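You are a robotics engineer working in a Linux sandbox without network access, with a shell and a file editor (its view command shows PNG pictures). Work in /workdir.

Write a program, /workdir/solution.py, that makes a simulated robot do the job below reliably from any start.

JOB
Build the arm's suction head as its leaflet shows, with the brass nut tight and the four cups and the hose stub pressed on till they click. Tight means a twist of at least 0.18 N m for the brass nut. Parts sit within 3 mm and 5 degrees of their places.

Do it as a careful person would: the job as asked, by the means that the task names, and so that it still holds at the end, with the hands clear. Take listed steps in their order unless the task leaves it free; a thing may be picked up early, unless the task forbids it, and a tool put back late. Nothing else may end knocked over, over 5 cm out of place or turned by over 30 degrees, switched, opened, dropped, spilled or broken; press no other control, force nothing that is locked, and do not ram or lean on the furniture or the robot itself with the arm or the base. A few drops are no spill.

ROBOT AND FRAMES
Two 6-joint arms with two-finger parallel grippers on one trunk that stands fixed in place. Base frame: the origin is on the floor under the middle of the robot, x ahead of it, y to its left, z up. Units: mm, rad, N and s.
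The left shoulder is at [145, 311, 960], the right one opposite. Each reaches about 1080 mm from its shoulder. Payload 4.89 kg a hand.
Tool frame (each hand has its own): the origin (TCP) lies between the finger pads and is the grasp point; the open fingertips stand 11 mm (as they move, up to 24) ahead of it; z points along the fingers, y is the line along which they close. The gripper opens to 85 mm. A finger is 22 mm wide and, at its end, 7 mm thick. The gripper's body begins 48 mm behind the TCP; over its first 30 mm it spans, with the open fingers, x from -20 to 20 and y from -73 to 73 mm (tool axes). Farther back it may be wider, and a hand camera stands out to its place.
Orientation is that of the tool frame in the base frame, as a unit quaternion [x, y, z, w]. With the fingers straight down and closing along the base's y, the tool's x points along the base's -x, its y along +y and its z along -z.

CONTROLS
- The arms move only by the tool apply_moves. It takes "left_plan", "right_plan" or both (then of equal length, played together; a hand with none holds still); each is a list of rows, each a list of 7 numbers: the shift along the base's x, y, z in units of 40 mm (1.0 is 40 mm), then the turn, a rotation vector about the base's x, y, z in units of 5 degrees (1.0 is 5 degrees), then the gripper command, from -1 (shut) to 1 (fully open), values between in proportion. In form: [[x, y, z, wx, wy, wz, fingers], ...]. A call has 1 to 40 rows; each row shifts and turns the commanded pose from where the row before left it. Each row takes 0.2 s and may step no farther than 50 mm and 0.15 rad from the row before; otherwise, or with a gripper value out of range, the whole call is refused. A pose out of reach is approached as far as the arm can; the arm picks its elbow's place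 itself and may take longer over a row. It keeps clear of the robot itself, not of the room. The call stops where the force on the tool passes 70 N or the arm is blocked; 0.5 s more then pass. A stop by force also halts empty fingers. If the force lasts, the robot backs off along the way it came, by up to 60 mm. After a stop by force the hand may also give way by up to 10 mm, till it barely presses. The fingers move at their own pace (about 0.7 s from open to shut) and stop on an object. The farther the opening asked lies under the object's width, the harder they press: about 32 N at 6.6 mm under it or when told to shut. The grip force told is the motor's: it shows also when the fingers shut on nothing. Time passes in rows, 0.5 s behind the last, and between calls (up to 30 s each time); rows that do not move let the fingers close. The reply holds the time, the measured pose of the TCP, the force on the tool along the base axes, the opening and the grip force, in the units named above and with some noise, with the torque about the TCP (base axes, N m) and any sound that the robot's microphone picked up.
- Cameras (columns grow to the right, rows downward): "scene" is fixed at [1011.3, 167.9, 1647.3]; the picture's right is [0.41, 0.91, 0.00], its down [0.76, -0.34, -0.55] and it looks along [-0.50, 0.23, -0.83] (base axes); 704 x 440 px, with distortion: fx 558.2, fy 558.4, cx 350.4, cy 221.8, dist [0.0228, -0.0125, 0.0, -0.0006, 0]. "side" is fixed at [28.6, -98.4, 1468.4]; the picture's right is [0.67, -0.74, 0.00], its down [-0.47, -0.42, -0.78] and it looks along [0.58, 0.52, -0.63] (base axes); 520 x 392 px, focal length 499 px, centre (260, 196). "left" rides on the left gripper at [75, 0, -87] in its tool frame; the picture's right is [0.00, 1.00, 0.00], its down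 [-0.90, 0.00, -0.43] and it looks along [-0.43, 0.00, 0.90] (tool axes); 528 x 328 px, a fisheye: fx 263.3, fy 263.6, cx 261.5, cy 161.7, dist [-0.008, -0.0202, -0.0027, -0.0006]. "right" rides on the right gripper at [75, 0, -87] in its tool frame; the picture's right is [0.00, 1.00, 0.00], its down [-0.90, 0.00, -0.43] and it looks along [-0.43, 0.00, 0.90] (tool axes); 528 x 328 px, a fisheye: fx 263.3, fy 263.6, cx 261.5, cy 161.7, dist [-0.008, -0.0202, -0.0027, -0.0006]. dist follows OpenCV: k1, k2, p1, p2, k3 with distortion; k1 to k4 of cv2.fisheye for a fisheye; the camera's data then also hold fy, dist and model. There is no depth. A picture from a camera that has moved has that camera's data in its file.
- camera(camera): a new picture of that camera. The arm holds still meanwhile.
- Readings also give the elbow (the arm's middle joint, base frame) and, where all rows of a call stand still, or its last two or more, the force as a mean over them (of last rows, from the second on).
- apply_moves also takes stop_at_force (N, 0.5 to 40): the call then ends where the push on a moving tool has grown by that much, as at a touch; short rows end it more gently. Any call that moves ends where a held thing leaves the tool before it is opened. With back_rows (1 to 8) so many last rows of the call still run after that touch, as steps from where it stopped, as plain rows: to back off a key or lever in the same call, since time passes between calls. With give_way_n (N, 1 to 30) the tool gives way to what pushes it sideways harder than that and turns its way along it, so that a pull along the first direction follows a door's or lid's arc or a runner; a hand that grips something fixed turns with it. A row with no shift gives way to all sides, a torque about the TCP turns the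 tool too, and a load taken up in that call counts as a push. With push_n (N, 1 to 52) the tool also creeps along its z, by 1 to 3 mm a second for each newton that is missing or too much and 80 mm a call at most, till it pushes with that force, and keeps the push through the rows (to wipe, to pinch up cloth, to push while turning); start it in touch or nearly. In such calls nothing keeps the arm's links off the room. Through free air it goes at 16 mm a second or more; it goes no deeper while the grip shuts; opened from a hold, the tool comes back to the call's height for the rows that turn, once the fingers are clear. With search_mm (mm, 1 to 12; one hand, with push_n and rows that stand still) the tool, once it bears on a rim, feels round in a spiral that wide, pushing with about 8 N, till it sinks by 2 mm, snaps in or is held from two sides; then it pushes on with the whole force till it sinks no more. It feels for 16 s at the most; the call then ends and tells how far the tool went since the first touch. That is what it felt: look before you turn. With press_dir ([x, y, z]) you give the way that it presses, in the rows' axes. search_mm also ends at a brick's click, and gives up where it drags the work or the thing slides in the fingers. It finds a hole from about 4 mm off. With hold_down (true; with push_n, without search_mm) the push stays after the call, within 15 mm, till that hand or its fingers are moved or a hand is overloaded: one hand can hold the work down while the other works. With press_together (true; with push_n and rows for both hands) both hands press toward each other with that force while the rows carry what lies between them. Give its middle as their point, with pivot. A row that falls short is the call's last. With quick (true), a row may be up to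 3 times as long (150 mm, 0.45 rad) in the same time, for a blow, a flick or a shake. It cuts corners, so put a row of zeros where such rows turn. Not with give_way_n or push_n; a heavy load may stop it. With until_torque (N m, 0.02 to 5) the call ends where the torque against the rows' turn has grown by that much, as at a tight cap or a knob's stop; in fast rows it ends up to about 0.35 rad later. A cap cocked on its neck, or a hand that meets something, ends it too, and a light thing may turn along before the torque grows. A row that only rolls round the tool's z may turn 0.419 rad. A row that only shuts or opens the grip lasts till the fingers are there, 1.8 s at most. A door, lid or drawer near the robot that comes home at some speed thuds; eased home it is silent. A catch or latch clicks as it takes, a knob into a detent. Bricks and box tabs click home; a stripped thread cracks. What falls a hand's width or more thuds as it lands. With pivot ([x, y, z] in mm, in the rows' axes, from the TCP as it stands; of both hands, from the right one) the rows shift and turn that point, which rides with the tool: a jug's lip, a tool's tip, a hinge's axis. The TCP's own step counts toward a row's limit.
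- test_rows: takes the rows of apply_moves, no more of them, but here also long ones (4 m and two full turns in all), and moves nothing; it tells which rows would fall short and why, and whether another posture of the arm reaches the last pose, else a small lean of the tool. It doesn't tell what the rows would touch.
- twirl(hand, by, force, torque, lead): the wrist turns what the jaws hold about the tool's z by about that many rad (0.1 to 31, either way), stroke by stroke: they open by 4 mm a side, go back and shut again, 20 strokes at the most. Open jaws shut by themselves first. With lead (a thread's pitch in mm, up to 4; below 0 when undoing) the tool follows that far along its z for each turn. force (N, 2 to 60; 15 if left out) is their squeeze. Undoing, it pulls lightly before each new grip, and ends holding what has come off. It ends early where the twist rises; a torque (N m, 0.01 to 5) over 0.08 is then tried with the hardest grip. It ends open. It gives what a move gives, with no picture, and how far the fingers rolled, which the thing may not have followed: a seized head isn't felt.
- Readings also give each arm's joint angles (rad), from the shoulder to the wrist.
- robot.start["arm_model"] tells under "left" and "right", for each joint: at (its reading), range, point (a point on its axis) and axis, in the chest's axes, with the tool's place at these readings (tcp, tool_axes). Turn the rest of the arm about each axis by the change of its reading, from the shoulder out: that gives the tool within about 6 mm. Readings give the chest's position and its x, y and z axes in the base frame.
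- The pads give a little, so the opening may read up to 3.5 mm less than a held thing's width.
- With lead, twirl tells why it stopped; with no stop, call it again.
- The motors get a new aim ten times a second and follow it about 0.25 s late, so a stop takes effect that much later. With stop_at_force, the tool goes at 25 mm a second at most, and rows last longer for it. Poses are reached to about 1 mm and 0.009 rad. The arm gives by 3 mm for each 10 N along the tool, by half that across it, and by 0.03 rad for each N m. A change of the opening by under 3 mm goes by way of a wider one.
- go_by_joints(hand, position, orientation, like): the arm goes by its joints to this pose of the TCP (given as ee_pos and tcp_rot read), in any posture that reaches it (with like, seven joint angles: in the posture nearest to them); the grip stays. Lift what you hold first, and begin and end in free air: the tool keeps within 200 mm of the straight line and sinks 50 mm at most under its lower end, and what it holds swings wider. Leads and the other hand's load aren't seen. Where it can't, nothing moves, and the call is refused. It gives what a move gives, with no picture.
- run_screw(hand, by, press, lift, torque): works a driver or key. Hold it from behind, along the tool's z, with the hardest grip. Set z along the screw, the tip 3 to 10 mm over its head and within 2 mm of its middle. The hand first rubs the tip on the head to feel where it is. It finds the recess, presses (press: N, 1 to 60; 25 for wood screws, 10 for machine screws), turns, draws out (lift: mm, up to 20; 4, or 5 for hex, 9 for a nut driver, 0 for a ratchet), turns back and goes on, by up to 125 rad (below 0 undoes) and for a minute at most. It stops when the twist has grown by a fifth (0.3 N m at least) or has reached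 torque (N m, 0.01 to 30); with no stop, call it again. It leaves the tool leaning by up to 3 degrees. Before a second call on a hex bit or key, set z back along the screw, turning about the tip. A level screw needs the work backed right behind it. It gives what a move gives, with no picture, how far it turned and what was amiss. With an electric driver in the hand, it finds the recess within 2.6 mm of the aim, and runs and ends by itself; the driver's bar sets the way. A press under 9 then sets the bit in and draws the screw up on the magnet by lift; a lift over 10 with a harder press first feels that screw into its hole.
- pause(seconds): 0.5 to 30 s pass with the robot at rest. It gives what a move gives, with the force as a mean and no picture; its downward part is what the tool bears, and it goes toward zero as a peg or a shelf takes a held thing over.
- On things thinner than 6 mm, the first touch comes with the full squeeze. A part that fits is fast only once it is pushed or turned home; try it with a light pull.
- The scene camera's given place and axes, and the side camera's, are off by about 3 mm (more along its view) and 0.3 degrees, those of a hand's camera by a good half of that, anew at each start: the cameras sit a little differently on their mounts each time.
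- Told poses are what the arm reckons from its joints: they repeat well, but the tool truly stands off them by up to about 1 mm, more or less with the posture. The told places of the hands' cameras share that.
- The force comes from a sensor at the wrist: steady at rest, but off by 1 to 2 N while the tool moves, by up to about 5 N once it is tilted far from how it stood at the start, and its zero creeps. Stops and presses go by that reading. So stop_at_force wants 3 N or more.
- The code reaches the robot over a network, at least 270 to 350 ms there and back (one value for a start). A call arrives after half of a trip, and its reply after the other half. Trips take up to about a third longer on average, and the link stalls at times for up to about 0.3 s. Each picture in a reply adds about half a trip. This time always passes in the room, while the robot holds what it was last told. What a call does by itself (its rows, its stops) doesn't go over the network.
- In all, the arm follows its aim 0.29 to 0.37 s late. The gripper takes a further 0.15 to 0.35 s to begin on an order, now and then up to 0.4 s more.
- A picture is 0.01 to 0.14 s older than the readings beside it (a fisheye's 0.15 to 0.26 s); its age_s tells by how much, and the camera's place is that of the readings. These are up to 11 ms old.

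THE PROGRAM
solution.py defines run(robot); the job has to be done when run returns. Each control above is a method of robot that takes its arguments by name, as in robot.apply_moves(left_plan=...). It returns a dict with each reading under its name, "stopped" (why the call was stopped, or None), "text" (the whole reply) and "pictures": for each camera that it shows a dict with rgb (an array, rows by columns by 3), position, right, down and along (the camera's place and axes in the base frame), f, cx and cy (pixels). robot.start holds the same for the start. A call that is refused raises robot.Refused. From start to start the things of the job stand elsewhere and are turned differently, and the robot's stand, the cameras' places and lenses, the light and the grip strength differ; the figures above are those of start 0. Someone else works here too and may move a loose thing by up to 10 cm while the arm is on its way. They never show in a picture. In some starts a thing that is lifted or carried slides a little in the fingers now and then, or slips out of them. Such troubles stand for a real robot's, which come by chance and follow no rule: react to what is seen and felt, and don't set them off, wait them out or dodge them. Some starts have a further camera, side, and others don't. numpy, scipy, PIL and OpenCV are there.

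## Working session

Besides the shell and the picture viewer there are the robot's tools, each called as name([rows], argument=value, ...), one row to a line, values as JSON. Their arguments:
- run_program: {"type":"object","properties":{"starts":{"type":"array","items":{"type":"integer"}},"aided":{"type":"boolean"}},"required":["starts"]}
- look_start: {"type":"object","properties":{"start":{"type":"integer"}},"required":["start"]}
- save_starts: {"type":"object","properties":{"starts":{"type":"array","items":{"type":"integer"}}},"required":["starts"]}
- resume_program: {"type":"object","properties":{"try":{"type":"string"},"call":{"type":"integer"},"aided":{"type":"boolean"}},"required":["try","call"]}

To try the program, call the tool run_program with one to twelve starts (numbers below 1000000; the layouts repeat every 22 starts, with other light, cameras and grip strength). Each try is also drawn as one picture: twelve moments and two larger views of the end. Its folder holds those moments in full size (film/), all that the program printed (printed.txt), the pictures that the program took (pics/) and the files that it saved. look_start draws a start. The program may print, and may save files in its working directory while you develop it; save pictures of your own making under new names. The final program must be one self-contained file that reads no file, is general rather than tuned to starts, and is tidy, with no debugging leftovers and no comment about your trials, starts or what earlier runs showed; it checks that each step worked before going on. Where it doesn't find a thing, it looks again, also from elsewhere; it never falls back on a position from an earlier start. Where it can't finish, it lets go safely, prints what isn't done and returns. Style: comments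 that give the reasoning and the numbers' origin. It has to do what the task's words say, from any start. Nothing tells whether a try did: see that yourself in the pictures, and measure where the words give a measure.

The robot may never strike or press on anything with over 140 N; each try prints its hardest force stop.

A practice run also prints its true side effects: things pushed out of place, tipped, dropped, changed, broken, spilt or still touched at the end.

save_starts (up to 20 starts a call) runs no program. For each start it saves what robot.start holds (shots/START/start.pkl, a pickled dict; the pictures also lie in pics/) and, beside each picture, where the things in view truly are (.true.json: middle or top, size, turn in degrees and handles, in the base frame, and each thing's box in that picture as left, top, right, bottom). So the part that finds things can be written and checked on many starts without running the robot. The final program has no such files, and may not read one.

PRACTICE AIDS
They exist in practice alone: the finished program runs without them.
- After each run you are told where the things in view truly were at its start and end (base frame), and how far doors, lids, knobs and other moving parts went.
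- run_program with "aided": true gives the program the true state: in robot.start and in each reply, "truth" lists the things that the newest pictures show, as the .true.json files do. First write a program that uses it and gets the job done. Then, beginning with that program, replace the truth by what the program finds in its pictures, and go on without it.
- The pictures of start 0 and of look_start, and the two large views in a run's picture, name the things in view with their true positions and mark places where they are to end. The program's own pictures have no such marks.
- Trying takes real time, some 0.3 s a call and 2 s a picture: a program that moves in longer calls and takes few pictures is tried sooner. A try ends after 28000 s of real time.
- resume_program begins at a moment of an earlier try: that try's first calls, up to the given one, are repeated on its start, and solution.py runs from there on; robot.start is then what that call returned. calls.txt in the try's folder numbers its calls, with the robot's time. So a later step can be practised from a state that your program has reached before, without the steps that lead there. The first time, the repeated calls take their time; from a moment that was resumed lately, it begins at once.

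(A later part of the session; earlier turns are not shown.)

```bash
cd /workdir && cat src/1_shapes.py src/2_fit.py
```

```text
from itertools import chain, count, product

import cv2
import numpy as np
from scipy.spatial.transform import Rotation

UP = np.array([0.0, 0.0, 1.0])
BENCH = 740.0
CELL = 2.0
TURNS = np.radians(np.arange(0, 360, 6))


class Trouble(Exception):
    """A step did not work out."""


def spin(vector):
    return Rotation.from_rotvec(vector).as_matrix()


def wrap(angle, period=2 * np.pi):
    return (angle + period / 2) % period - period / 2


def flat(angle):
    return np.array([np.cos(angle), np.sin(angle), 0.0])


class Pose:
    """A rigid placement: origin p and axes R (as columns)."""

    def __init__(self, p=(0, 0, 0), R=np.eye(3)):
        self.p, self.R = np.array(p, float), np.array(R, float)

    @staticmethod
    def upright(x, y, z=BENCH, yaw=0.0):
        return Pose((x, y, z), spin(yaw * UP))

    def __matmul__(self, other):
        return Pose(self.out(other.p), self.R @ other.R)

    def inverse(self):
        return Pose(-self.p @ self.R, self.R.T)

    def out(self, points):
        return np.asarray(points) @ self.R.T + self.p

    def into(self, points):
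        return (np.asarray(points) - self.p) @ self.R

    def shifted(self, shift):
        return Pose(self.p + shift, self.R)

    def nudged(self, step):
        """Shifted by step[:3] and turned about its own origin by step[3:], both in the outer axes."""
        return Pose(self.p + step[:3], spin(step[3:]) @ self.R)

    def near(self, other, distance, angle):
        return np.linalg.norm(self.p - other.p) < distance and np.sum(self.R * other.R) > 1 + 2 * np.cos(angle)

    @property
    def yaw(self):
        return np.arctan2(self.R[1, 0], self.R[0, 0])

    @property
    def tilt(self):
        return np.arccos(np.clip(self.R[2, 2], -1, 1))


def tube(radius, z0, z1, bore=0.0, at=(0, 0)):
    return np.array([*at, (z0 + z1) / 2]), np.array([radius, radius, (z1 - z0) / 2]), bore


def box(x0, x1, y0, y1, z0, z1):
    lo, hi = np.array([x0, y0, z0], float), np.array([x1, y1, z1], float)
    return (lo + hi) / 2, abs(hi - lo) / 2, None


def edge(points, sides, face, crease, tone):
    """Rows of: point, normal of the wall, face (+1 top, -1 bottom), crease, tone."""
    return np.column_stack([points, sides, np.tile([face, crease, tone], (len(points), 1))])


def rim(radius, z, face=1, crease=True, tone=0, at=(0, 0)):
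    """A circular edge; a negative radius makes it the mouth of a bore."""
    ring = np.array([flat(a) for a in np.linspace(0, 2 * np.pi, int(np.clip(4 * abs(radius), 14, 72)), endpoint=False)])
    return edge(np.array([*at, z]) + abs(radius) * ring, np.sign(radius) * ring, face, crease, tone)


def outline(x0, x1, y0, y1, z, face=1, crease=True, tone=0):
    """The four edges of a level rectangle."""
    corners = np.array([[x0, y0, z], [x1, y0, z], [x1, y1, z], [x0, y1, z]], float)
    rows = []
    for a, b in zip(corners, np.roll(corners, -1, axis=0)):
        length = np.linalg.norm(b - a)
        points = a + np.outer(np.arange(2, length - 1, 2.5), (b - a) / length)
        rows.append(edge(points, np.tile(np.cross(b - a, UP) / length, (len(points), 1)), face, crease, tone))
    return np.vstack(rows)


class Shape:
    """Solids, which tell what hides or touches what, and the edges that show in a picture."""

    def __init__(self, solids, edges=()):
        self.solids = solids
        self.edges = np.vstack([np.zeros((0, 9)), *edges])
        beside = self.edges[:, :3] + 0.5 * self.edges[:, 3:6] - 0.5 * np.outer(self.edges[:, 6], UP)
        self.edges = self.edges[self.distance(beside) > 0]
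        self.height = max(middle[2] + half[2] for middle, half, _ in solids)

    def distance(self, points):
        """About how far points (own frame) lie outside the shape; below zero inside."""
        nearest = np.full(points.shape[:-1], np.inf)
        for middle, half, bore in self.solids:
            d = abs(points - middle)
            if bore is None:
                across = np.maximum(d[..., 0] - half[0], d[..., 1] - half[1])
            else:
                radius = np.hypot(d[..., 0], d[..., 1])
                across = np.maximum(radius - half[0], bore - radius) if bore else radius - half[0]
            nearest = np.minimum(nearest, np.maximum(across, d[..., 2] - half[2]))
        return nearest

    def lowest(self, pose):
        """The height of the shape's lowest point."""
        up = abs(pose.R[2])
        return min(pose.out(middle)[2] - (up @ half if bore is None else up[2] * half[2] + np.hypot(*up[:2]) * half[0])
                   for middle, half, bore in self.solids)


class Part(Shape):
    def __init__(self, name, solids, edges, paint, width, tips, aside=0.0, play=8.0, mouth=94.0, seat=0.0, fold=0,
                 falls=(), flanks=()):
        super().__init__(solids, edges)
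        self.name, self.paint, self.width, self.tips, self.aside = name, paint, width, tips, aside
        self.play, self.mouth, self.seat, self.fold, self.flanks = play, mouth, seat, fold, flanks
        self.middle = self.height / 2 * UP
        grid = np.mgrid[-75:76:3, -75:76:3, self.height:0:-4].reshape(3, -1).T
        self.skin = grid[abs(self.distance(grid) + 1) <= 2]
        self.radius = np.hypot(*self.skin[:, :2].T).max()
        self.tipping = np.arctan2(solids[0][1][1], self.height / 2)
        self.rests = [Rest(self, 0, width), *[Rest(self, *fall) for fall in falls]]
        self.upright = self.rests[0]


class Rest:
    """A way for a part to lie on the bench: tipped about its y by so many degrees, its middle over the origin.
    A tipped part is gripped across this width, at this height up its axis."""

    def __init__(self, part, tilt, width, hold=15.0):
        self.part, self.tilt, self.width, self.hold = part, np.radians(tilt), width, hold
        self.lying = 0 < tilt < 180
        R = spin([0, self.tilt, 0])
        self.pose = Pose(-R @ part.middle, R)
        self.pose = self.pose.shifted(-part.lowest(self.pose) * UP)
        self.height = self.pose.out(part.skin)[:, 2].max()
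        fold = 1 if self.lying else part.fold
        self.turns = TURNS[:len(TURNS) // fold] if fold in (1, 4) else [0.0]
        patch = np.stack(np.mgrid[-40:41, -40:41, 0:1], -1)[:, :, 0] * CELL
        outside = np.min([part.distance(self.pose.into(patch + z * UP)) for z in np.arange(2, self.height, 2)], axis=0)
        self.around, self.slices = abs(outside - 6) < 2, []
        levels, names = np.array(list(part.paint)), np.array(list(part.paint.values()))
        for z in self.height * np.array([0.55, 0.85]) if self.lying else self.pose.out(np.outer(levels, UP))[:, 2]:
            points = self.pose.into(patch + z * UP)
            inside, colour = part.distance(points) < -0.5, names[abs(points[..., 2:] - levels).argmin(axis=2)]
            self.slices += [(z, name, inside & (colour == name)) for name in set(colour[inside])]


class Stack:
    """Parts that move as one. members are (part, pose in the stack's frame)."""
    flanks = ()

    def __init__(self, pose):
        self.pose, self.members, self.edges = pose, [], np.zeros((0, 9))

    def add(self, part, pose):
        pose = self.pose.inverse() @ pose
        self.members.append((part, pose))
        if part is not SEAL:
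            rows = part.edges
            self.edges = np.vstack([self.edges, np.hstack([pose.out(rows[:, :3]), rows[:, 3:6] @ pose.R.T, rows[:, 6:]])])

    def parts(self):
        return [(part, self.pose @ pose) for part, pose in self.members]

    def distance(self, points):
        return np.min([part.distance(pose.into(points)) for part, pose in self.members], axis=0)


SPIGOT = (58.0, 0.0)
PINS = [43.0 * flat(k * np.pi / 2)[:2] for k in range(4)]
BOLTS = [37.0 * flat((k + 0.5) * np.pi / 2)[:2] for k in range(4)]

BODY = Part('head body',
            [tube(45, 0, 9.5), box(40, 72, -14, 14, 0, 9.5), tube(28, 0, 30, 22), tube(24.5, 0, 37, 22),
             tube(3.9, 0, 94), tube(6, 0, 20, at=SPIGOT)],
            [rim(44.9, 9.1, crease=False, tone=-1), rim(44.8, 0.8, -1, False, -1),
             outline(40, 72, -14, 14, 9.1, 1, False, -1),
             rim(6, 19.6, tone=1, at=SPIGOT), *[rim(3.25, 11.7, tone=1, at=bolt) for bolt in BOLTS]],
            {5: 'black', 25: 'black'}, width=8, tips=45, fold=1)
STUB = Part('hose stub', [tube(13, 0, 16.5, 6.2), tube(10, 0, 49, 7)],
            [rim(10.05, 49.2), rim(-7.05, 49.2, tone=1), rim(10.1, 16.9, -1, False, 1), rim(12.8, 0, -1, False, -1)],
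            {6: 'black', 42: 'grey'}, width=20, tips=27, mouth=20, seat=10,
            falls=[(95, 20, 33)], flanks=[(10, 24, 48), (13, 1, 13)])
IMPELLER = Part('impeller', [tube(21, 0, 14, 4.2), tube(8, 0, 28, 4.2)],
                [rim(7.95, 28), rim(-4.1, 28.2, tone=1), rim(21, 0, -1), rim(-4.1, 0, -1, tone=1)],
                {5: 'yellow', 22: 'yellow'}, width=16, tips=17, play=4, seat=10,
                falls=[(90, 42), (131, 42, 8)])
SEAL = Part('seal ring', [tube(29.2, 0, 8, 25)],
            [rim(29.15, 7.7), rim(-25, 7.2), rim(29.2, 0, -1, False)],
            {4: 'orange'}, width=4.2, tips=2.5, aside=26.9, mouth=37, seat=30)
FILTER = Part('pleated filter', [tube(20, 0, 24, 4.2)],
              [rim(19.85, 24.1), rim(-4.2, 23.6, tone=1), rim(19.8, 0.3, -1, False, -1), rim(-4.2, 0.3, -1, tone=1)],
              {5: 'grey', 22: 'grey'}, width=40, tips=8, seat=38,
              falls=[(90, 40)], flanks=[(19.8, 1, 23)])
COVER = Part('filter cover', [tube(28, 0, 28, 22.3), tube(28, 24, 28, 4.2)],
             [rim(27.9, 27.9), rim(-4.1, 28, tone=1), rim(27.85, 0, -1), rim(-22.3, 0, -1, tone=1)],
             {5: 'grey', 26: 'grey'}, width=56, tips=8, seat=38,
             falls=[(90, 56), (180, 56)], flanks=[(27.9, 1, 27)])
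CROSS = Part('nozzle cross',
             [box(-53, 53, -9, 9, 0, 8), box(-9, 9, -53, 53, 0, 8), tube(17, 0, 8, 4.2), tube(12, 0, 19.6, 4.2),
              *[tube(3, 0, 17, at=pin) for pin in PINS]],
             [rim(11.9, 19.6), rim(-4.1, 19.6, tone=1), rim(17, 8),
              outline(-53, 53, -9, 9, 8), outline(-9, 9, -53, 53, 8)],
             {5: 'grey'}, width=24, tips=10, seat=66, fold=4)
LIGHT = Part('light ring', [tube(25, 0, 10.6, 12.3)],
             [rim(24.85, 10.6), rim(-12.3, 10.6), rim(24.9, 0.3, -1), rim(-12.3, 0.3, -1)],
             {5: 'blue'}, width=50, tips=2, mouth=86, seat=74, fold=12,
             falls=[(90, 50), (180, 50, 5)], flanks=[(24.9, 1, 10)])
NUT = Part('brass nut', [tube(14, 0, 14, 4.2)],
           [rim(14, 14), rim(-4.2, 14, tone=1), rim(14, 0, -1), rim(-4.2, 0, -1, tone=1)],
           {5: 'yellow', 13: 'yellow'}, width=28, tips=6, seat=86,
           falls=[(90, 28), (180, 28, 7)], flanks=[(14, 1, 13)])
CUP = Part('suction cup', [tube(9.4, 0, 26, 3.4), tube(11, 26, 29, 9)],
           [rim(11, 28.9), rim(-2.8, 25, tone=1), rim(9.35, 0, -1, tone=-1), rim(-3.6, 0, -1, tone=1)],
           {5: 'teal', 22: 'teal'}, width=19, tips=9, mouth=83, seat=74,
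           falls=[(88, 19), (180, 19, 10)], flanks=[(9.4, 1, 22)])

PALM = [box(-20, 20, -73, 73, -78, -48), tube(42, -240, -78)]
CAMERA_CASE = box(40, 100, -26, 26, -130, -70)


def tip_reach(opening):
    """How far the fingertips stand ahead of the TCP: felt on the bench at these openings."""
    return np.interp(opening, [0, 20, 28, 40, 50, 59, 70, 85], [24.2, 24.3, 23.9, 22.8, 21.1, 19.3, 16.6, 11])


def hand_shape(opening, *more):
    """The gripper in the tool frame, with more solids if given."""
    y, tip = opening / 2, tip_reach(opening)
    solids = [*PALM, *more]
    for side in (-1, 1):
        solids += [box(-11, 11, side * y, side * (y + 7.5), tip - 22, tip),
                   box(-14, 14, side * y, side * (y + 16), tip - 40, tip - 22),
                   box(-20, 20, side * y, side * min(y + 42, 73), -48, tip - 40)]
    return Shape(solids)


# ---------------------------------------------------------------- seeing

class View:
    """A picture and the camera that took it. mount is the error of the camera's told pose."""

    def __init__(self, picture, mount=np.zeros(6)):
        self.lens = picture
        self.rgb = picture['rgb'].astype(np.float32)
        u, _, vt = np.linalg.svd(np.column_stack([picture[k] for k in ('right', 'down', 'along')]))
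        self.told = Pose(picture['position'], u @ vt)
        self.mount = mount
        self.hidden_by = []

    def camera(self, mount=None):
        return self.told @ Pose().nudged(self.mount if mount is None else mount)

    def project(self, points, mount=None):
        lens = self.lens
        x, y, z = np.moveaxis(self.camera(mount).into(points), -1, 0)
        k = np.append(lens.get('dist', []), np.zeros(5))
        if lens.get('model') == 'fisheye':
            r = np.hypot(x, y) + 1e-9
            t = np.minimum(np.arctan2(r, z), 1.4)
            scale = t * np.polyval([k[3], k[2], k[1], k[0], 1], t * t) / r
            x, y = x * scale, y * scale
        else:
            x, y = x / np.maximum(z, 1), y / np.maximum(z, 1)
            r2 = np.minimum(x * x + y * y, 1.5)
            scale = np.polyval([k[4], k[1], k[0], 1], r2)
            x, y = (x * scale + 2 * k[2] * x * y + k[3] * (r2 + 2 * x * x),
                    y * scale + 2 * k[3] * x * y + k[2] * (r2 + 2 * y * y))
        return np.stack([lens['f'] * x + lens['cx'], lens.get('fy', lens['f']) * y + lens['cy']], -1)

    def in_frame(self, pixels, margin=3):
        size = np.array(self.rgb.shape[1::-1])
        return np.all((pixels > margin) & (pixels < size - 1 - margin), axis=-1)

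    def sees(self, points, shapes, margin):
        """Which points have a free line of sight past shapes, a list of (shape, pose)."""
        sight = self.camera().p - points
        sight /= np.linalg.norm(sight, axis=1, keepdims=True)
        steps = np.r_[1:20:1.5, 20:110:3]
        marched = points[:, None] + steps[None, :, None] * sight[:, None]
        free = np.ones(len(points), bool)
        for shape, pose in shapes:
            free &= np.all(shape.distance(pose.into(marched)) > np.minimum(margin, 0.1 * steps - 0.3), axis=1)
        return free


def visible_edges(view, shape, pose, others):
    """The edge rows that should show in this view. A part on its side also shows the flanks of its round walls."""
    rows, eye = shape.edges, pose.into(view.camera().p)
    sight = eye - rows[:, :3]
    sight /= np.linalg.norm(sight, axis=1, keepdims=True)
    wall, face = np.sum(sight * rows[:, 3:6], axis=1), sight[:, 2] * rows[:, 6]
    rows = rows[np.where(face > 0, (rows[:, 7] > 0) | (wall < 0), wall > 0.15)]
    for radius, z0, z1 in shape.flanks if abs(pose.R[2, 2]) < 0.5 else ():
        for sense in (-1, 1):
            side = flat(np.arctan2(eye[1], eye[0]) + sense * np.arccos(min(radius / np.hypot(*eye[:2]), 1)))
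            points = radius * side + np.outer(np.arange(z0, z1, 1.5), UP)
            rows = np.vstack([rows, edge(points, np.tile(side, (len(points), 1)), 0, True, 0)])
    rows = rows[view.in_frame(view.project(pose.out(rows[:, :3])))]
    points = pose.out(rows[:, :3])
    return rows[view.sees(points, [(shape, pose)], 0.3) & view.sees(points, others + view.hidden_by, 1.2)]


class Trace:
    """How strong an edge the picture has at each offset across each expected edge point."""
    STEP = 0.25

    def __init__(self, view, rows, pose, reach):
        self.view, self.points = view, rows[:, :3]
        self.pixels = view.project(pose.out(self.points))
        tangents = np.where(rows[:, 6:7], np.cross(UP, rows[:, 3:6]), UP)
        along = view.project(pose.out(self.points + 0.1 * tangents)) - self.pixels
        along /= np.linalg.norm(along, axis=1, keepdims=True)
        self.normals = along[:, ::-1] * [1, -1]
        outward = view.project(pose.out(self.points + 0.1 * rows[:, 3:6])) - self.pixels
        self.normals *= np.sign(np.sum(outward * self.normals, axis=1))[:, None]
        offsets = np.arange(-reach - 3, reach + 3.01, self.STEP)
        line = self.pixels[:, None] + offsets[None, :, None] * self.normals[:, None]
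        profile = 0
        for aside in (-1, 0, 1):
            at = (line + aside * along[:, None]).astype(np.float32)
            profile = profile + cv2.remap(view.rgb, at[..., 0], at[..., 1], cv2.INTER_CUBIC,
                                          borderMode=cv2.BORDER_REPLICATE) / 3
        drop = profile[:, :-8] - profile[:, 8:]
        self.offsets = offsets[4:-4]
        self.strength = np.linalg.norm(drop, axis=2) * (drop.sum(axis=2) * rows[:, 8:9] >= 0)

    def support(self, shifts):
        """Summed edge evidence if the whole outline lay shifted by so many pixels."""
        index = np.rint((self.normals @ shifts.T - self.offsets[0]) / self.STEP).astype(int)
        found = np.take_along_axis(self.strength, np.clip(index, 0, len(self.offsets) - 1), axis=1)
        return np.sum(found / (found + 25), axis=0)

    def peaks(self, reach):
        """Sub-pixel place of the strongest edge near each point, and whether there is one."""
        s = self.strength
        crest = (s >= np.roll(s, 1, axis=1)) & (s >= np.roll(s, -1, axis=1)) & (abs(self.offsets) <= reach)
        weighted = np.sqrt(s) * crest * np.exp(-0.5 * (self.offsets / reach) ** 2)
        best = np.argmax(weighted, axis=1)
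        top = s[np.arange(len(s)), best] * (weighted.max(axis=1) > 0)
        near = abs(self.offsets - self.offsets[best][:, None]) <= 1.5
        weights = np.clip(s - 0.65 * top[:, None], 0, None) * near + 1e-9 * near
        offsets = weights @ self.offsets / weights.sum(axis=1)
        return self.pixels + offsets[:, None] * self.normals, top > 9


STANDING = np.array([30, 30, 1e-3, 1e-6, 1e-6, 0.3])
ROUGH = np.array([30, 30, 4, 1e-6, 1e-6, 0.3])
MOUNT_SPREAD = np.array([1.5, 1.5, 2.5, 0.003, 0.003, 0.003])


class Fit:
    """Fits a shape's edges to pictures. spread tells how far the guess may be off (x, y, z, turns)."""

    def __init__(self, views, shape, guess, spread=STANDING, others=(), reach=4.0, axes=np.eye(3), calibrate=False):
        others, mount = list(others), views[0].mount
        origin = np.append(np.zeros(6), mount if calibrate else [])
        spread = np.append(spread, MOUNT_SPREAD if calibrate else [])
        state = origin.copy()
        self.pose, self.mount, self.share, self.count = guess, mount, 0.0, 0
        edges = [(view, visible_edges(view, shape, guess, others)) for view in views]
        edges = [(view, rows) for view, rows in edges if len(rows)]
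        if sum(len(rows) for _, rows in edges) < 12:
            return
        spans = axes.T[:2] * np.reshape(reach, (-1, 1))
        starts = [guess.shifted(self.slide(view, rows, guess, spans)) for view, rows in edges]
        state[:3] = (starts[0].p - guess.p) @ axes

        def placed(s):
            return guess.nudged(np.append(axes @ s[:3], axes @ s[3:6]))

        for band in (3.0, 2.0, 1.5, 1.2):
            if band == 2.0:
                edges = [(view, visible_edges(view, shape, self.pose, others)) for view, _ in edges]
                edges = [(view, rows) for view, rows in edges if len(rows)]
                if not edges:
                    return
            traces = [Trace(view, rows, start, band) for (view, rows), start in zip(edges, starts)]
            peaks = [trace.peaks(band) for trace in traces]
            found = np.concatenate([ok for _, ok in peaks])

            def misses(s):
                pose, m = placed(s), s[6:] if calibrate else None
                return np.concatenate([np.sum((t.view.project(pose.out(t.points), m) - at) * t.normals, axis=1)
                                       for t, (at, _) in zip(traces, peaks)])

            small = np.tile([1e-3] * 3 + [1e-5] * 3, 2)
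            miss = misses(state)
            slope = np.column_stack([(misses(state + h * e) - miss) / h for h, e in zip(small, np.eye(len(state)))])
            step = np.zeros(len(state))
            for _ in range(5):
                # Neighbouring edge points err alike, so each counts as good to about 1 px only.
                weights = found / (1 + ((miss + slope @ step) / (0.3 * band)) ** 2)
                normal = (slope.T * weights) @ slope + np.diag(spread ** -2.0)
                step = -np.linalg.solve(normal, slope.T @ (weights * miss) + state / spread ** 2)
            state += step
            self.pose = placed(state)
            starts = [self.pose] * len(views)
            if calibrate:
                self.mount = state[6:].copy()
                for view in views:
                    view.mount = self.mount
        hits, rows = found & (abs(miss + slope @ step) < 0.7), np.vstack([rows for _, rows in edges])
        keyed = hits[abs(np.cross(rows[:, :3], rows[:, 3:6])[:, 2]) > 15]
        self.count, self.share = len(hits), min(np.mean(hits), np.mean(keyed) + 0.12 if len(keyed) >= 10 else 1)

    @property
    def good(self):
        return bool(self.share > 0.5 and self.count >= 20)

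    @property
    def weight(self):
        return self.share * np.sqrt(self.count)

    @staticmethod
    def slide(view, rows, guess, spans):
        """The shift, within these two vectors either way, at which the outline finds the most edge."""
        middle = guess.out(rows[:, :3].mean(axis=0))
        pixels = 100 * (view.project(middle + spans / 100) - view.project(middle))
        lengths = np.linalg.norm(pixels, axis=1)
        shares = np.stack(np.meshgrid(*[np.linspace(-1, 1, 2 * int(n / 0.7) + 3) for n in lengths]), -1).reshape(-1, 2)
        support = Trace(view, rows, guess, np.ceil(np.hypot(*lengths))).support(shares @ pixels)
        return shares[np.argmax(support * (1 - 0.05 * np.sum(shares ** 2, axis=1)))] @ spans
```

```bash
cd /workdir && cat src/3_find.py src/4_arm.py
```

```text
def ramp(values, nothing, full):
    return np.clip((values - nothing) / (full - nothing), 0, 1)


def level_grid(middle, reach):
    ticks = np.arange(-reach, reach, CELL)
    return np.stack(np.meshgrid(middle[0] + ticks, middle[1] + ticks, indexing='ij'), -1)


def colours(view):
    """For each colour of the kit, and for the bench's wood, how well each pixel matches it (0 to 1)."""
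    logs = np.log(cv2.GaussianBlur(view.rgb, (0, 0), 0.6) + 4)
    tones = np.dstack([logs.mean(axis=2), logs[..., 0] - logs[..., 1], logs[..., 2] - logs[..., 1]])
    counts, reds, blues = np.histogram2d(*tones[tones[..., 0] > 4][:, 1:].T, 50, [(-0.1, 0.4), (-0.55, -0.05)])
    counts = cv2.GaussianBlur(counts, (0, 0), 1.5)
    i, j = np.nonzero((counts >= cv2.dilate(counts, np.ones((5, 5)))) & (counts >= 0.2 * counts.max()))
    wood = min(np.column_stack([reds[i], blues[j]]) + 0.005, key=lambda tint: tint @ [0.8, 1])
    bare = np.float32(np.all(abs(tones[..., 1:] - wood) < 0.05, axis=2) & (tones[..., 0] > 3.8))[..., None]
    local = cv2.blur(np.dstack([tones * bare, bare]), (81, 81)) + 0.02 * np.array([4.7, *wood, 1])
    light, red, blue = np.moveaxis(tones - local[..., :3] / local[..., 3:], 2, 0)
    lit = ramp(light, -1.3, -0.9)
    return {'bench': lit * ramp(abs(red), 0.1, 0.06) * ramp(blue, 0.11, 0.07) * ramp(blue, -0.22, -0.14),
            'black': 1 - lit,
            'grey': lit * ramp(blue, 0.05, 0.12) * ramp(blue, 0.42, 0.32) * ramp(red, -0.35, -0.22) * ramp(red, 0.04, -0.02),
            'teal': ramp(red, -0.3, -0.6),
            'blue': ramp(blue, 0.3, 0.5) * ramp(red, -0.7, -0.5),
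            'yellow': ramp(blue, -0.15, -0.35) * ramp(red, 0.36, 0.26),
            'orange': lit * ramp(red, 0.1, 0.28)}


def silhouettes(view, shapes):
    """The pixels that these parts cover, and a few more all round."""
    mask = np.zeros(view.rgb.shape[:2], np.uint8)
    for part, pose in shapes:
        cv2.fillConvexPoly(mask, cv2.convexHull(np.int32(view.project(pose.out(part.skin)))), 1)
    return cv2.dilate(mask, np.ones((9, 9))) > 0


class Snapshot:
    """How a held part looks in the hand's camera. As that rides with the fingers, it stays so unless the part slides,
    which shows as a shift up or down the picture."""

    def __init__(self, view, part, pose):
        mask = cv2.erode(np.uint8(silhouettes(view, [(part, pose)])), np.ones((5, 5)))
        for middle, half, _ in view.hand.solids[len(PALM):]:
            corners = view.tool.out(middle + (half + 0.8) * list(product((-1, 1), repeat=3)))
            cv2.fillConvexPoly(mask, cv2.convexHull(np.int32(view.project(corners))), 0)
        self.mask = mask > 0
        self.then = self.creases(view)[self.mask]

    @staticmethod
    def creases(view):
        """How sharply the picture changes from row to row, faint and strong edges counting much alike."""
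        change = np.linalg.norm(cv2.Sobel(np.log(cv2.GaussianBlur(view.rgb, (0, 0), 0.7) + 8), -1, 0, 1), axis=2)
        return change / (change + 0.5)

    def matches(self, view):
        now = self.creases(view)
        likeness = {rows: np.corrcoef(self.then, np.roll(now, rows, axis=0)[self.mask])[0, 1] for rows in range(-20, 21)}
        best = max(likeness, key=likeness.get)
        note('snapshot', best, likeness[best])
        return abs(best) <= 1 and likeness[best] > 0.22


class Survey:
    """A picture's colours, laid out on level planes over a square of the bench."""

    def __init__(self, view, middle, reach, ignore=()):
        self.view, self.grid, self.lookups = view, level_grid(middle, reach), {}
        covered = silhouettes(view, ignore)
        self.colours = {name: np.where(covered, name == 'bench', match) for name, match in colours(view).items()}

    def plane(self, image, height):
        if height not in self.lookups:
            points = np.dstack([self.grid, np.full(self.grid.shape[:2], BENCH + height)])
            self.lookups[height] = np.float32(self.view.project(points))
        return cv2.remap(np.float32(image), self.lookups[height], None, cv2.INTER_LINEAR)

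    def candidates(self, rest, number, within=True):
        """What looks like a part resting in this way on the bench, as (score, pose), the best first."""
        def mean_over(plane, mask, yaw):
            turned = cv2.warpAffine(np.float32(mask), cv2.getRotationMatrix2D((40, 40), np.degrees(yaw), 1), mask.shape)
            return cv2.filter2D(plane, -1, turned / turned.sum(), borderType=cv2.BORDER_CONSTANT).clip(0)

        around = np.maximum(*[self.plane(self.colours['bench'], height) for height in (0, rest.height)])
        slices = [(self.plane(self.colours[colour], height), mask) for height, colour, mask in rest.slices]
        best, yaws = np.zeros((2, *self.grid.shape[:2]))
        for yaw in rest.turns:
            score = mean_over(around, rest.around, yaw)
            for plane, mask in slices:
                score *= mean_over(plane, mask, yaw) ** (1 / len(slices))
            yaws[score > best] = yaw
            best = np.maximum(best, score)
        found, best = [], best * within
        for _ in range(number):
            at = np.unravel_index(best.argmax(), best.shape)
            found.append((best[at], Pose.upright(*self.grid[at], yaw=yaws[at]) @ rest.pose))
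            best[np.linalg.norm(self.grid - self.grid[at], axis=2) < rest.part.radius + 12] = 0
        return found


def turned(pose, turns, about=np.zeros(3)):
    """The pose turned by each of these angles round the vertical through a point of its own."""
    return [Pose(pose.out(about)) @ Pose.upright(0, 0, 0, turn) @ Pose(-pose.R @ about, pose.R) for turn in turns]


def locate(view, shape, guesses, others, reach):
    """Fits a resting shape from the best of some guesses. Its height is left free, as a camera that sits a little
    off along its view sees everything too large or too small; it is then slid along the line of sight to where
    it rests."""
    fit = max((Fit([view], shape, guess, ROUGH, others, reach) for guess in guesses), key=lambda f: f.weight)
    fit = Fit([view], shape, fit.pose, ROUGH, others, reach=2)
    sight = fit.pose.out(shape.edges[:, :3].mean(axis=0)) - view.camera().p
    fit.pose = fit.pose.shifted(sight * (guesses[0].p[2] - fit.pose.p[2]) / sight[2])
    return fit


def painted(view, part, pose, others):
    """How well the picture has the part's colour where its top would show (0 to 1)."""
    level, colour = max(part.paint.items())
    points = pose.out(part.skin[part.skin[:, 2] > level - 3])
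    points = points[view.in_frame(view.project(points)) & view.sees(points + 2 * UP, others + view.hidden_by, 0.5)]
    columns, rows = np.int32(np.rint(view.project(points))).T
    return colours(view)[colour][rows, columns].sum() / max(len(points), 1)


def lamps(view, foot):
    """For a light ring with its lower face here: the bearing of one of the twelve white lamps, and how plain they are."""
    angles = np.linspace(0, 2 * np.pi, 144, endpoint=False)
    pixels = np.float32(view.project(foot + [19 * flat(a) + LIGHT.height * UP for a in angles]))
    red = cv2.remap(view.rgb[..., 0], pixels[None], None, cv2.INTER_LINEAR)[0]
    wave = red @ np.exp(12j * angles) / red.sum()
    return np.angle(wave) / 12, abs(wave)


class Thing:
    """A loose part. brought says that the robot has set it down within easy reach."""

    def __init__(self, rest, pose, brought=False):
        self.rest, self.part, self.pose, self.brought = rest, rest.part, pose, brought

    @staticmethod
    def at(rest, place, yaw, brought=False):
        return Thing(rest, Pose.upright(*place[:2], BENCH, yaw) @ rest.pose, brought)

    @property
    def place(self):
        return np.append(self.pose.out(self.part.middle)[:2], BENCH)

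    @property
    def yaw(self):
        return (self.pose @ self.rest.pose.inverse()).yaw


class Bench:
    """What is known of the bench: where it is bare, where the loose parts are, and the head so far."""
    MIDDLE, REACH = (620, 100), 700

    def __init__(self):
        self.loose, self.mistaken, self.stacks, self.fallen = [], [], [], set()
        self.grid = level_grid(self.MIDDLE, self.REACH)
        self.bare, self.pale = np.zeros((2, *self.grid.shape[:2]), np.float32)
        self.outside, self.likely = None, True

    def head(self):
        return [member for stack in self.stacks for member in stack.parts()]

    def standing(self, but=None):
        return [(thing.part, thing.pose) for thing in self.loose if thing is not but] + self.head()

    def survey(self, view, wanted):
        """Finds the wanted parts in a picture of the whole bench: the surest first, one to a place."""
        survey = Survey(view, self.MIDDLE, self.REACH, self.head())
        found = [(score, Thing(rest, pose)) for part in set(wanted)
                 for rest in (part.rests if part in self.fallen else [part.upright])
                 for score, pose in survey.candidates(rest, 8, self.likely)]
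        wanted, things = list(wanted), []
        for score, thing in sorted(found, key=lambda f: -f[0]):
            part = thing.part
            taken = [other.place for other in things] + [p for other, p in self.mistaken if other is part]
            if part in wanted and score > 0.35 and all(np.linalg.norm(thing.place - p) > 35 for p in taken):
                wanted.remove(part)
                things.append(Thing.at(part.upright, thing.place, thing.yaw))
        return things

    def map(self, view):
        """Adds a picture to the map of bare wood; what is not bare in any picture counts as clutter."""
        survey = Survey(view, self.MIDDLE, self.REACH, self.standing())
        self.bare = np.maximum(self.bare, cv2.blur(survey.plane(survey.colours['bench'], 0), (3, 3)))
        self.pale = np.maximum(self.pale, cv2.blur(survey.plane(survey.colours['grey'], 0), (25, 25)))
        _, labels, stats, _ = cv2.connectedComponentsWithStats(
            cv2.morphologyEx(np.uint8(self.bare > 0.5), cv2.MORPH_OPEN, np.ones((5, 5))))
        top = np.uint8(labels == 1 + stats[1:, cv2.CC_STAT_AREA].argmax())
        self.margin = CELL * cv2.distanceTransform(top, cv2.DIST_L2, 5)
        depth = CELL * cv2.distanceTransform(1 - top, cv2.DIST_L2, 5)
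        heights = np.minimum(2.5 * depth, np.where(self.pale > 0.25, 265, 30))
        points = np.dstack([self.grid, BENCH + heights])[::4, ::4]
        self.clutter = points[(depth[::4, ::4] > 2) & (depth[::4, ::4] < 200)]

    def obstacles(self, near, but=None):
        points = np.vstack([self.clutter, *[pose.out(part.skin) for part, pose in self.standing(but)]])
        return points[np.hypot(*(points - near)[:, :2].T) < 450]

    def free_spots(self, part, near, limits, border=14):
        """Bare spots for a part, the best first: roomy, near a place, and within limits, a list of (arm, farthest)."""
        grid, room = self.grid[::4, ::4], self.margin[::4, ::4]
        for other, pose in self.standing():
            room = np.minimum(room, np.linalg.norm(grid - pose.p[:2], axis=2) - other.radius - 40 * (other is BODY))
        rating = np.minimum(room - part.radius, 45) - 0.06 * np.linalg.norm(grid - near[:2], axis=2)
        rating[(room < min(part.radius + 8, 62)) | (self.outside[::4, ::4] >= border)] = -np.inf
        for arm, farthest in limits:
            distance = np.linalg.norm(grid - arm.shoulder[:2], axis=2)
            rating[(distance > farthest) | (distance < 380)] = -np.inf
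        spots = []
        while len(spots) < 10 and rating.max() > -np.inf:
            spots.append(np.append(grid[np.unravel_index(rating.argmax(), rating.shape)], BENCH))
            rating[np.linalg.norm(grid - spots[-1][:2], axis=2) < 60] = -np.inf
        return spots

    def mark_patch(self):
        """Walls in shade can look like wood, so things are set down only on or close by the patch that the kit lay on."""
        cells = [(thing.pose.p[:2] - self.grid[0, 0])[::-1] / CELL for thing in self.loose if thing.part is not STUB]
        patch = cv2.fillConvexPoly(np.zeros(self.bare.shape, np.uint8), cv2.convexHull(np.int32(cells)), 1)
        self.outside = CELL * cv2.distanceTransform(1 - patch, cv2.DIST_L2, 5)
        self.likely = (self.outside < 300) * np.where(self.margin > 0, 1, 0.7)

    def shun(self, spot):
        self.outside[np.linalg.norm(self.grid - spot[:2], axis=2) < 50] = np.inf

    def sightings(self, view, survey, rests, thing):
        """The ways in which a picture may show a thing, as (fit, thing), in groups by place, the likeliest first."""
        part, guess = thing.part, thing.place
        known = [other.place for other in self.loose if other is not thing]
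        found = [(score, Thing(rest, pose)) for rest in rests for score, pose in survey.candidates(rest, 4) if score > 0.3]
        found += [(0.8 if thing.rest.tilt else 0.3, thing)] * (thing.rest in rests)
        found.sort(key=lambda f: np.linalg.norm(f[1].place - guess) / 300 - f[0]
                   + any(np.linalg.norm(f[1].place - p) < 20 for p in known))
        while found:
            place, fits = found[0][1].place, []
            others = [(other, pose) for other, pose in self.standing(thing) if np.linalg.norm(pose.p - place) > 30]
            for score, seen in [f for f in found if np.linalg.norm(f[1].place - place) < 20]:
                found.remove((score, seen))
                for turns in np.radians([[0, -12, 12], [168, 180, 192]]) if seen.rest.lying else [seen.rest.turns]:
                    fit = locate(view, part, turned(seen.pose, turns, part.middle), others, 18 if part is BODY else 6)
                    note('seen', part.name, round(np.degrees(seen.rest.tilt)), score, fit)
                    if fit.good and (fit.share > 0.6 if seen.rest.tilt
                                     else seen is not thing or painted(view, part, fit.pose, others) > 0.4):
                        fits.append((fit, Thing(seen.rest, fit.pose)))
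            yield fits

    def recognise(self, view, thing):
        """Measures a loose part in a close picture; it may have been moved by a hand's width, or have fallen over."""
        part, survey = thing.part, Survey(view, thing.place, 170, self.head())
        for rests in ([part.upright], part.rests)[part in self.fallen:]:
            fits = next(filter(None, self.sightings(view, survey, rests, thing)), [])
            fit, seen = max(fits, key=lambda f: f[0].weight * (1 + 0.1 * (f[1].pose.R[:, 2] @ thing.pose.R[:, 2] > 0.7)),
                            default=(None, None))
            if fit and (fit.share > 0.7 or len(rests) == len(part.rests)):
                if part is LIGHT and not seen.rest.lying:
                    bearing, plainness = lamps(view, seen.place)
                    note('lamps', plainness)
                    seen = Thing.at(LIGHT.rests[0 if plainness > 0.09 else -1], seen.place, bearing)
                thing.rest, thing.pose = seen.rest, seen.pose
                self.loose = [t for t in self.loose if t is thing or np.linalg.norm(t.place - thing.place) > 18]
                return True
        return False

    def fit_on(self, part, pose):
        """Notes a part as fitted. The cross can turn on the body, so it begins a stack of its own."""
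        if part in (BODY, CROSS):
            self.stacks.append(Stack(Pose.upright(*pose.p[:2], BENCH, pose.yaw)))
        self.stacks[-1].add(part, pose)

    def move_head(self, top):
        motion = top @ self.stacks[-1].pose.inverse()
        for stack in self.stacks:
            stack.pose = motion @ stack.pose

    def follow_head(self, view, held=()):
        """Measures the head, by its upper stack, where it was last seen."""
        top = self.stacks[-1]
        fit = Fit([view], top, top.pose, others=held, reach=4)
        note('head', fit)
        if fit.good:
            self.move_head(fit.pose)
        return fit.good

    def find_head(self, view, held=()):
        """Measures the head when it may have been shifted or turned, and each stack's own turn."""
        base, top = self.stacks[0], self.stacks[-1]
        for guess in [top.pose] + [pose for _, pose in Survey(view, top.pose.p, 170).candidates(BODY.upright, 3)]:
            fit = locate(view, top, turned(guess, TURNS), held, 22)
            note('find head', guess.p, fit)
            if not fit.good:
                continue
            self.move_head(fit.pose)
            if base is not top:
                fit = locate(view, base, turned(base.pose, TURNS), [*top.parts(), *held], 2)
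                note('base', fit)
                base.pose = Pose.upright(*top.pose.p, fit.pose.yaw) if fit.good else base.pose
            return fit.good
        return False


# ---------------------------------------------------------------- moving

DOWN = np.diag([1.0, -1.0, -1.0])
CAMERA = Pose((75, 0, -87.8), spin([0, -0.4456, 0]) @ spin([0, 0, np.pi / 2]))
STILL = np.zeros(6)


def tool(p, yaw, lean=0.0):
    """Fingers down with the camera on the side of yaw, then leant so that the camera comes on top."""
    return Pose(p, spin(yaw * UP) @ spin([0, -lean, 0]) @ DOWN)


def lean_of(pose):
    return np.arcsin(pose.R[2, 0])


def rows_along(poses):
    return [[*(b.p - a.p) / 40, *Rotation.from_matrix(b.R @ a.R.T).as_rotvec(degrees=True) / 5]
            for a, b in zip(poses, poses[1:])]


class Arm:
    UPPER_AND_FORE, ASIDE, AHEAD, HAND = 817.0, 134.0, 100.0, 242.0
    LAST_JOINT = 2.95

    def __init__(self, robot, name):
        self.robot, self.name = robot, name
        self.side = 1 if name == 'left' else -1
        self.shoulder = np.add(robot.start['chest position'], robot.start['arm_model'][name]['point'][0])
        self.offset, self.mount = np.zeros(3), np.zeros(6)
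        self.asked, self.sunk, self.clicked, self.beyond = 85.0, 0.0, False, []
        self.read(robot.start)

    def read(self, reply):
        self.reply = reply
        self.told = Pose(reply[f'{self.name}_ee_pos'], Rotation.from_quat(reply[f'{self.name}_tcp_rot']).as_matrix())
        self.opening = reply[f'{self.name}_width']
        self.force = np.array(reply[f'{self.name}_contact_force'])
        self.squeeze = reply[f'{self.name}_finger_force']
        self.twist = reply[f'{self.name}_ft_torque'][2]
        self.last_joint = self.side * reply[f'{self.name}_joint angles'][-1]
        self.clicked |= 'snap' in reply['text']

    @property
    def pose(self):
        return self.told.shifted(self.offset)

    def distance(self, p):
        return np.hypot(*(p - self.shoulder)[:2])

    def posture(self, pose):
        """For a tool pose: the bearing of the arm's plane, the last joint's angle, the length of arm
        to spare, and the middles of the wrist's three housings."""
        wrist = pose.out([0, 0, -self.HAND]) - self.shoulder
        heading = np.arctan2(wrist[1], wrist[0]) + self.side * np.arcsin(min(self.ASIDE / np.hypot(*wrist[:2]), 1))
        across = flat(heading + np.pi / 2)
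        ahead = np.cross(pose.R[:, 2], across)
        ahead /= np.linalg.norm(ahead)
        corner = wrist - self.AHEAD * ahead
        return (heading, np.arctan2(-ahead @ pose.R[:, 1], -ahead @ pose.R[:, 0]),
                self.UPPER_AND_FORE - np.hypot(corner @ flat(heading), corner[2]),
                self.shoulder + [wrist, corner, corner + self.side * self.ASIDE * across])

    def easy_yaw(self, p):
        """The tool's yaw over a place with the last joint in the middle of its range."""
        return self.posture(tool(p, 0))[0] + np.pi

    def within_reach(self, pose):
        """The pose, drawn in towards the shoulder as far as it has to be."""
        while (slack := self.posture(pose)[2]) < 8:
            pose = pose.shifted((9 - slack) * (self.shoulder - pose.p) * [1, 1, 0] / self.distance(pose.p))
        return pose

    def path(self, start, goals, step):
        """Poses a row apart along straight ways, kept in reach, turning in the sense that spares the last joint."""
        poses = [start]
        for goal in map(self.within_reach, goals):
            start = poses[-1]
            turn = sum(self.posture(goal)[:2]) - sum(self.posture(start)[:2])
            turn += wrap(goal.yaw - start.yaw - turn)
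            tip = Rotation.from_matrix(start.R.T @ spin(-turn * UP) @ goal.R).as_rotvec()
            least = max(np.linalg.norm(goal.p - start.p) / step, np.hypot(turn, np.linalg.norm(tip)) / 0.14)
            for rows in count(max(int(np.ceil(least - 0.02)), 1)):
                leg = [self.within_reach(Pose(start.p + t * (goal.p - start.p), spin(t * turn * UP) @ start.R @ spin(t * tip)))
                       for t in np.linspace(0, 1, rows + 1)[1:]]
                if all(np.linalg.norm(b.p - a.p) < 49 for a, b in zip([start] + leg, leg)):
                    break
            poses += leg
        return poses

    def play(self, rows, **options):
        """Runs up to 40 rows and returns why they were stopped, if they were."""
        plan = [[*map(float, row), self.asked / 42.5 - 1] for row in rows]
        self.read(self.robot.apply_moves(**{f'{self.name}_plan': plan}, **options))
        if self.reply['stopped']:
            self.sunk = 0.0
        elif 'push_n' in options:
            self.sunk = 0.385 * options['push_n']
        return self.reply['stopped']

    def way(self, goals, step):
        start, self.sunk = self.pose.shifted(self.sunk * self.pose.R[:, 2]), 0.0
        return self.path(start, goals, step)

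    def go(self, *goals, step=45.0, settle=0, **options):
        """Through free air; settle adds rows of rest, so that a picture taken next is sharp and true."""
        poses = self.way(goals, step)
        poses += poses[-1:] * settle
        for first in range(0, len(poses) - 1, 40):
            leg = poses[first:first + 41]
            stopped = self.play(rows_along(leg), **options)
            if stopped:
                raise Trouble(f'the {self.name} arm was {stopped}')
            if not self.pose.near(leg[-1], 10, 0.1):
                self.beyond += poses[-1:] * bool(np.linalg.norm(self.force) < 12)
                raise Trouble(f'the {self.name} arm falls short')

    def feel(self, shift, force=6.0):
        """Moves slowly until the tool meets something, and tells whether it did."""
        step = max(8.0, np.linalg.norm(shift) / 30)
        return bool(self.play(rows_along(self.way([self.pose.shifted(shift)], step)), stop_at_force=force))

    def push(self, force, **options):
        return self.play([STILL] * 3, push_n=force, **options)

    def rolling(self, by, pace=0.41):
        """Rows that turn the tool about its own z, clockwise from above."""
        rows = max(int(np.ceil(abs(by) / pace)), 1)
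        return [[0, 0, 0, *self.told.R[:, 2] * np.degrees(by / rows) / 5]] * rows

    def grip(self, opening):
        self.asked = float(np.clip(opening, 0, 85))
        self.play([STILL] * 2)

    def look(self):
        view = View(self.robot.camera(camera=self.name)['pictures'][self.name], self.mount)
        view.tool, view.hand = view.told @ CAMERA.inverse(), hand_shape(self.opening)
        view.hidden_by = [(view.hand, view.tool)]
        self.offset = view.tool.p - self.told.p
        return view
```

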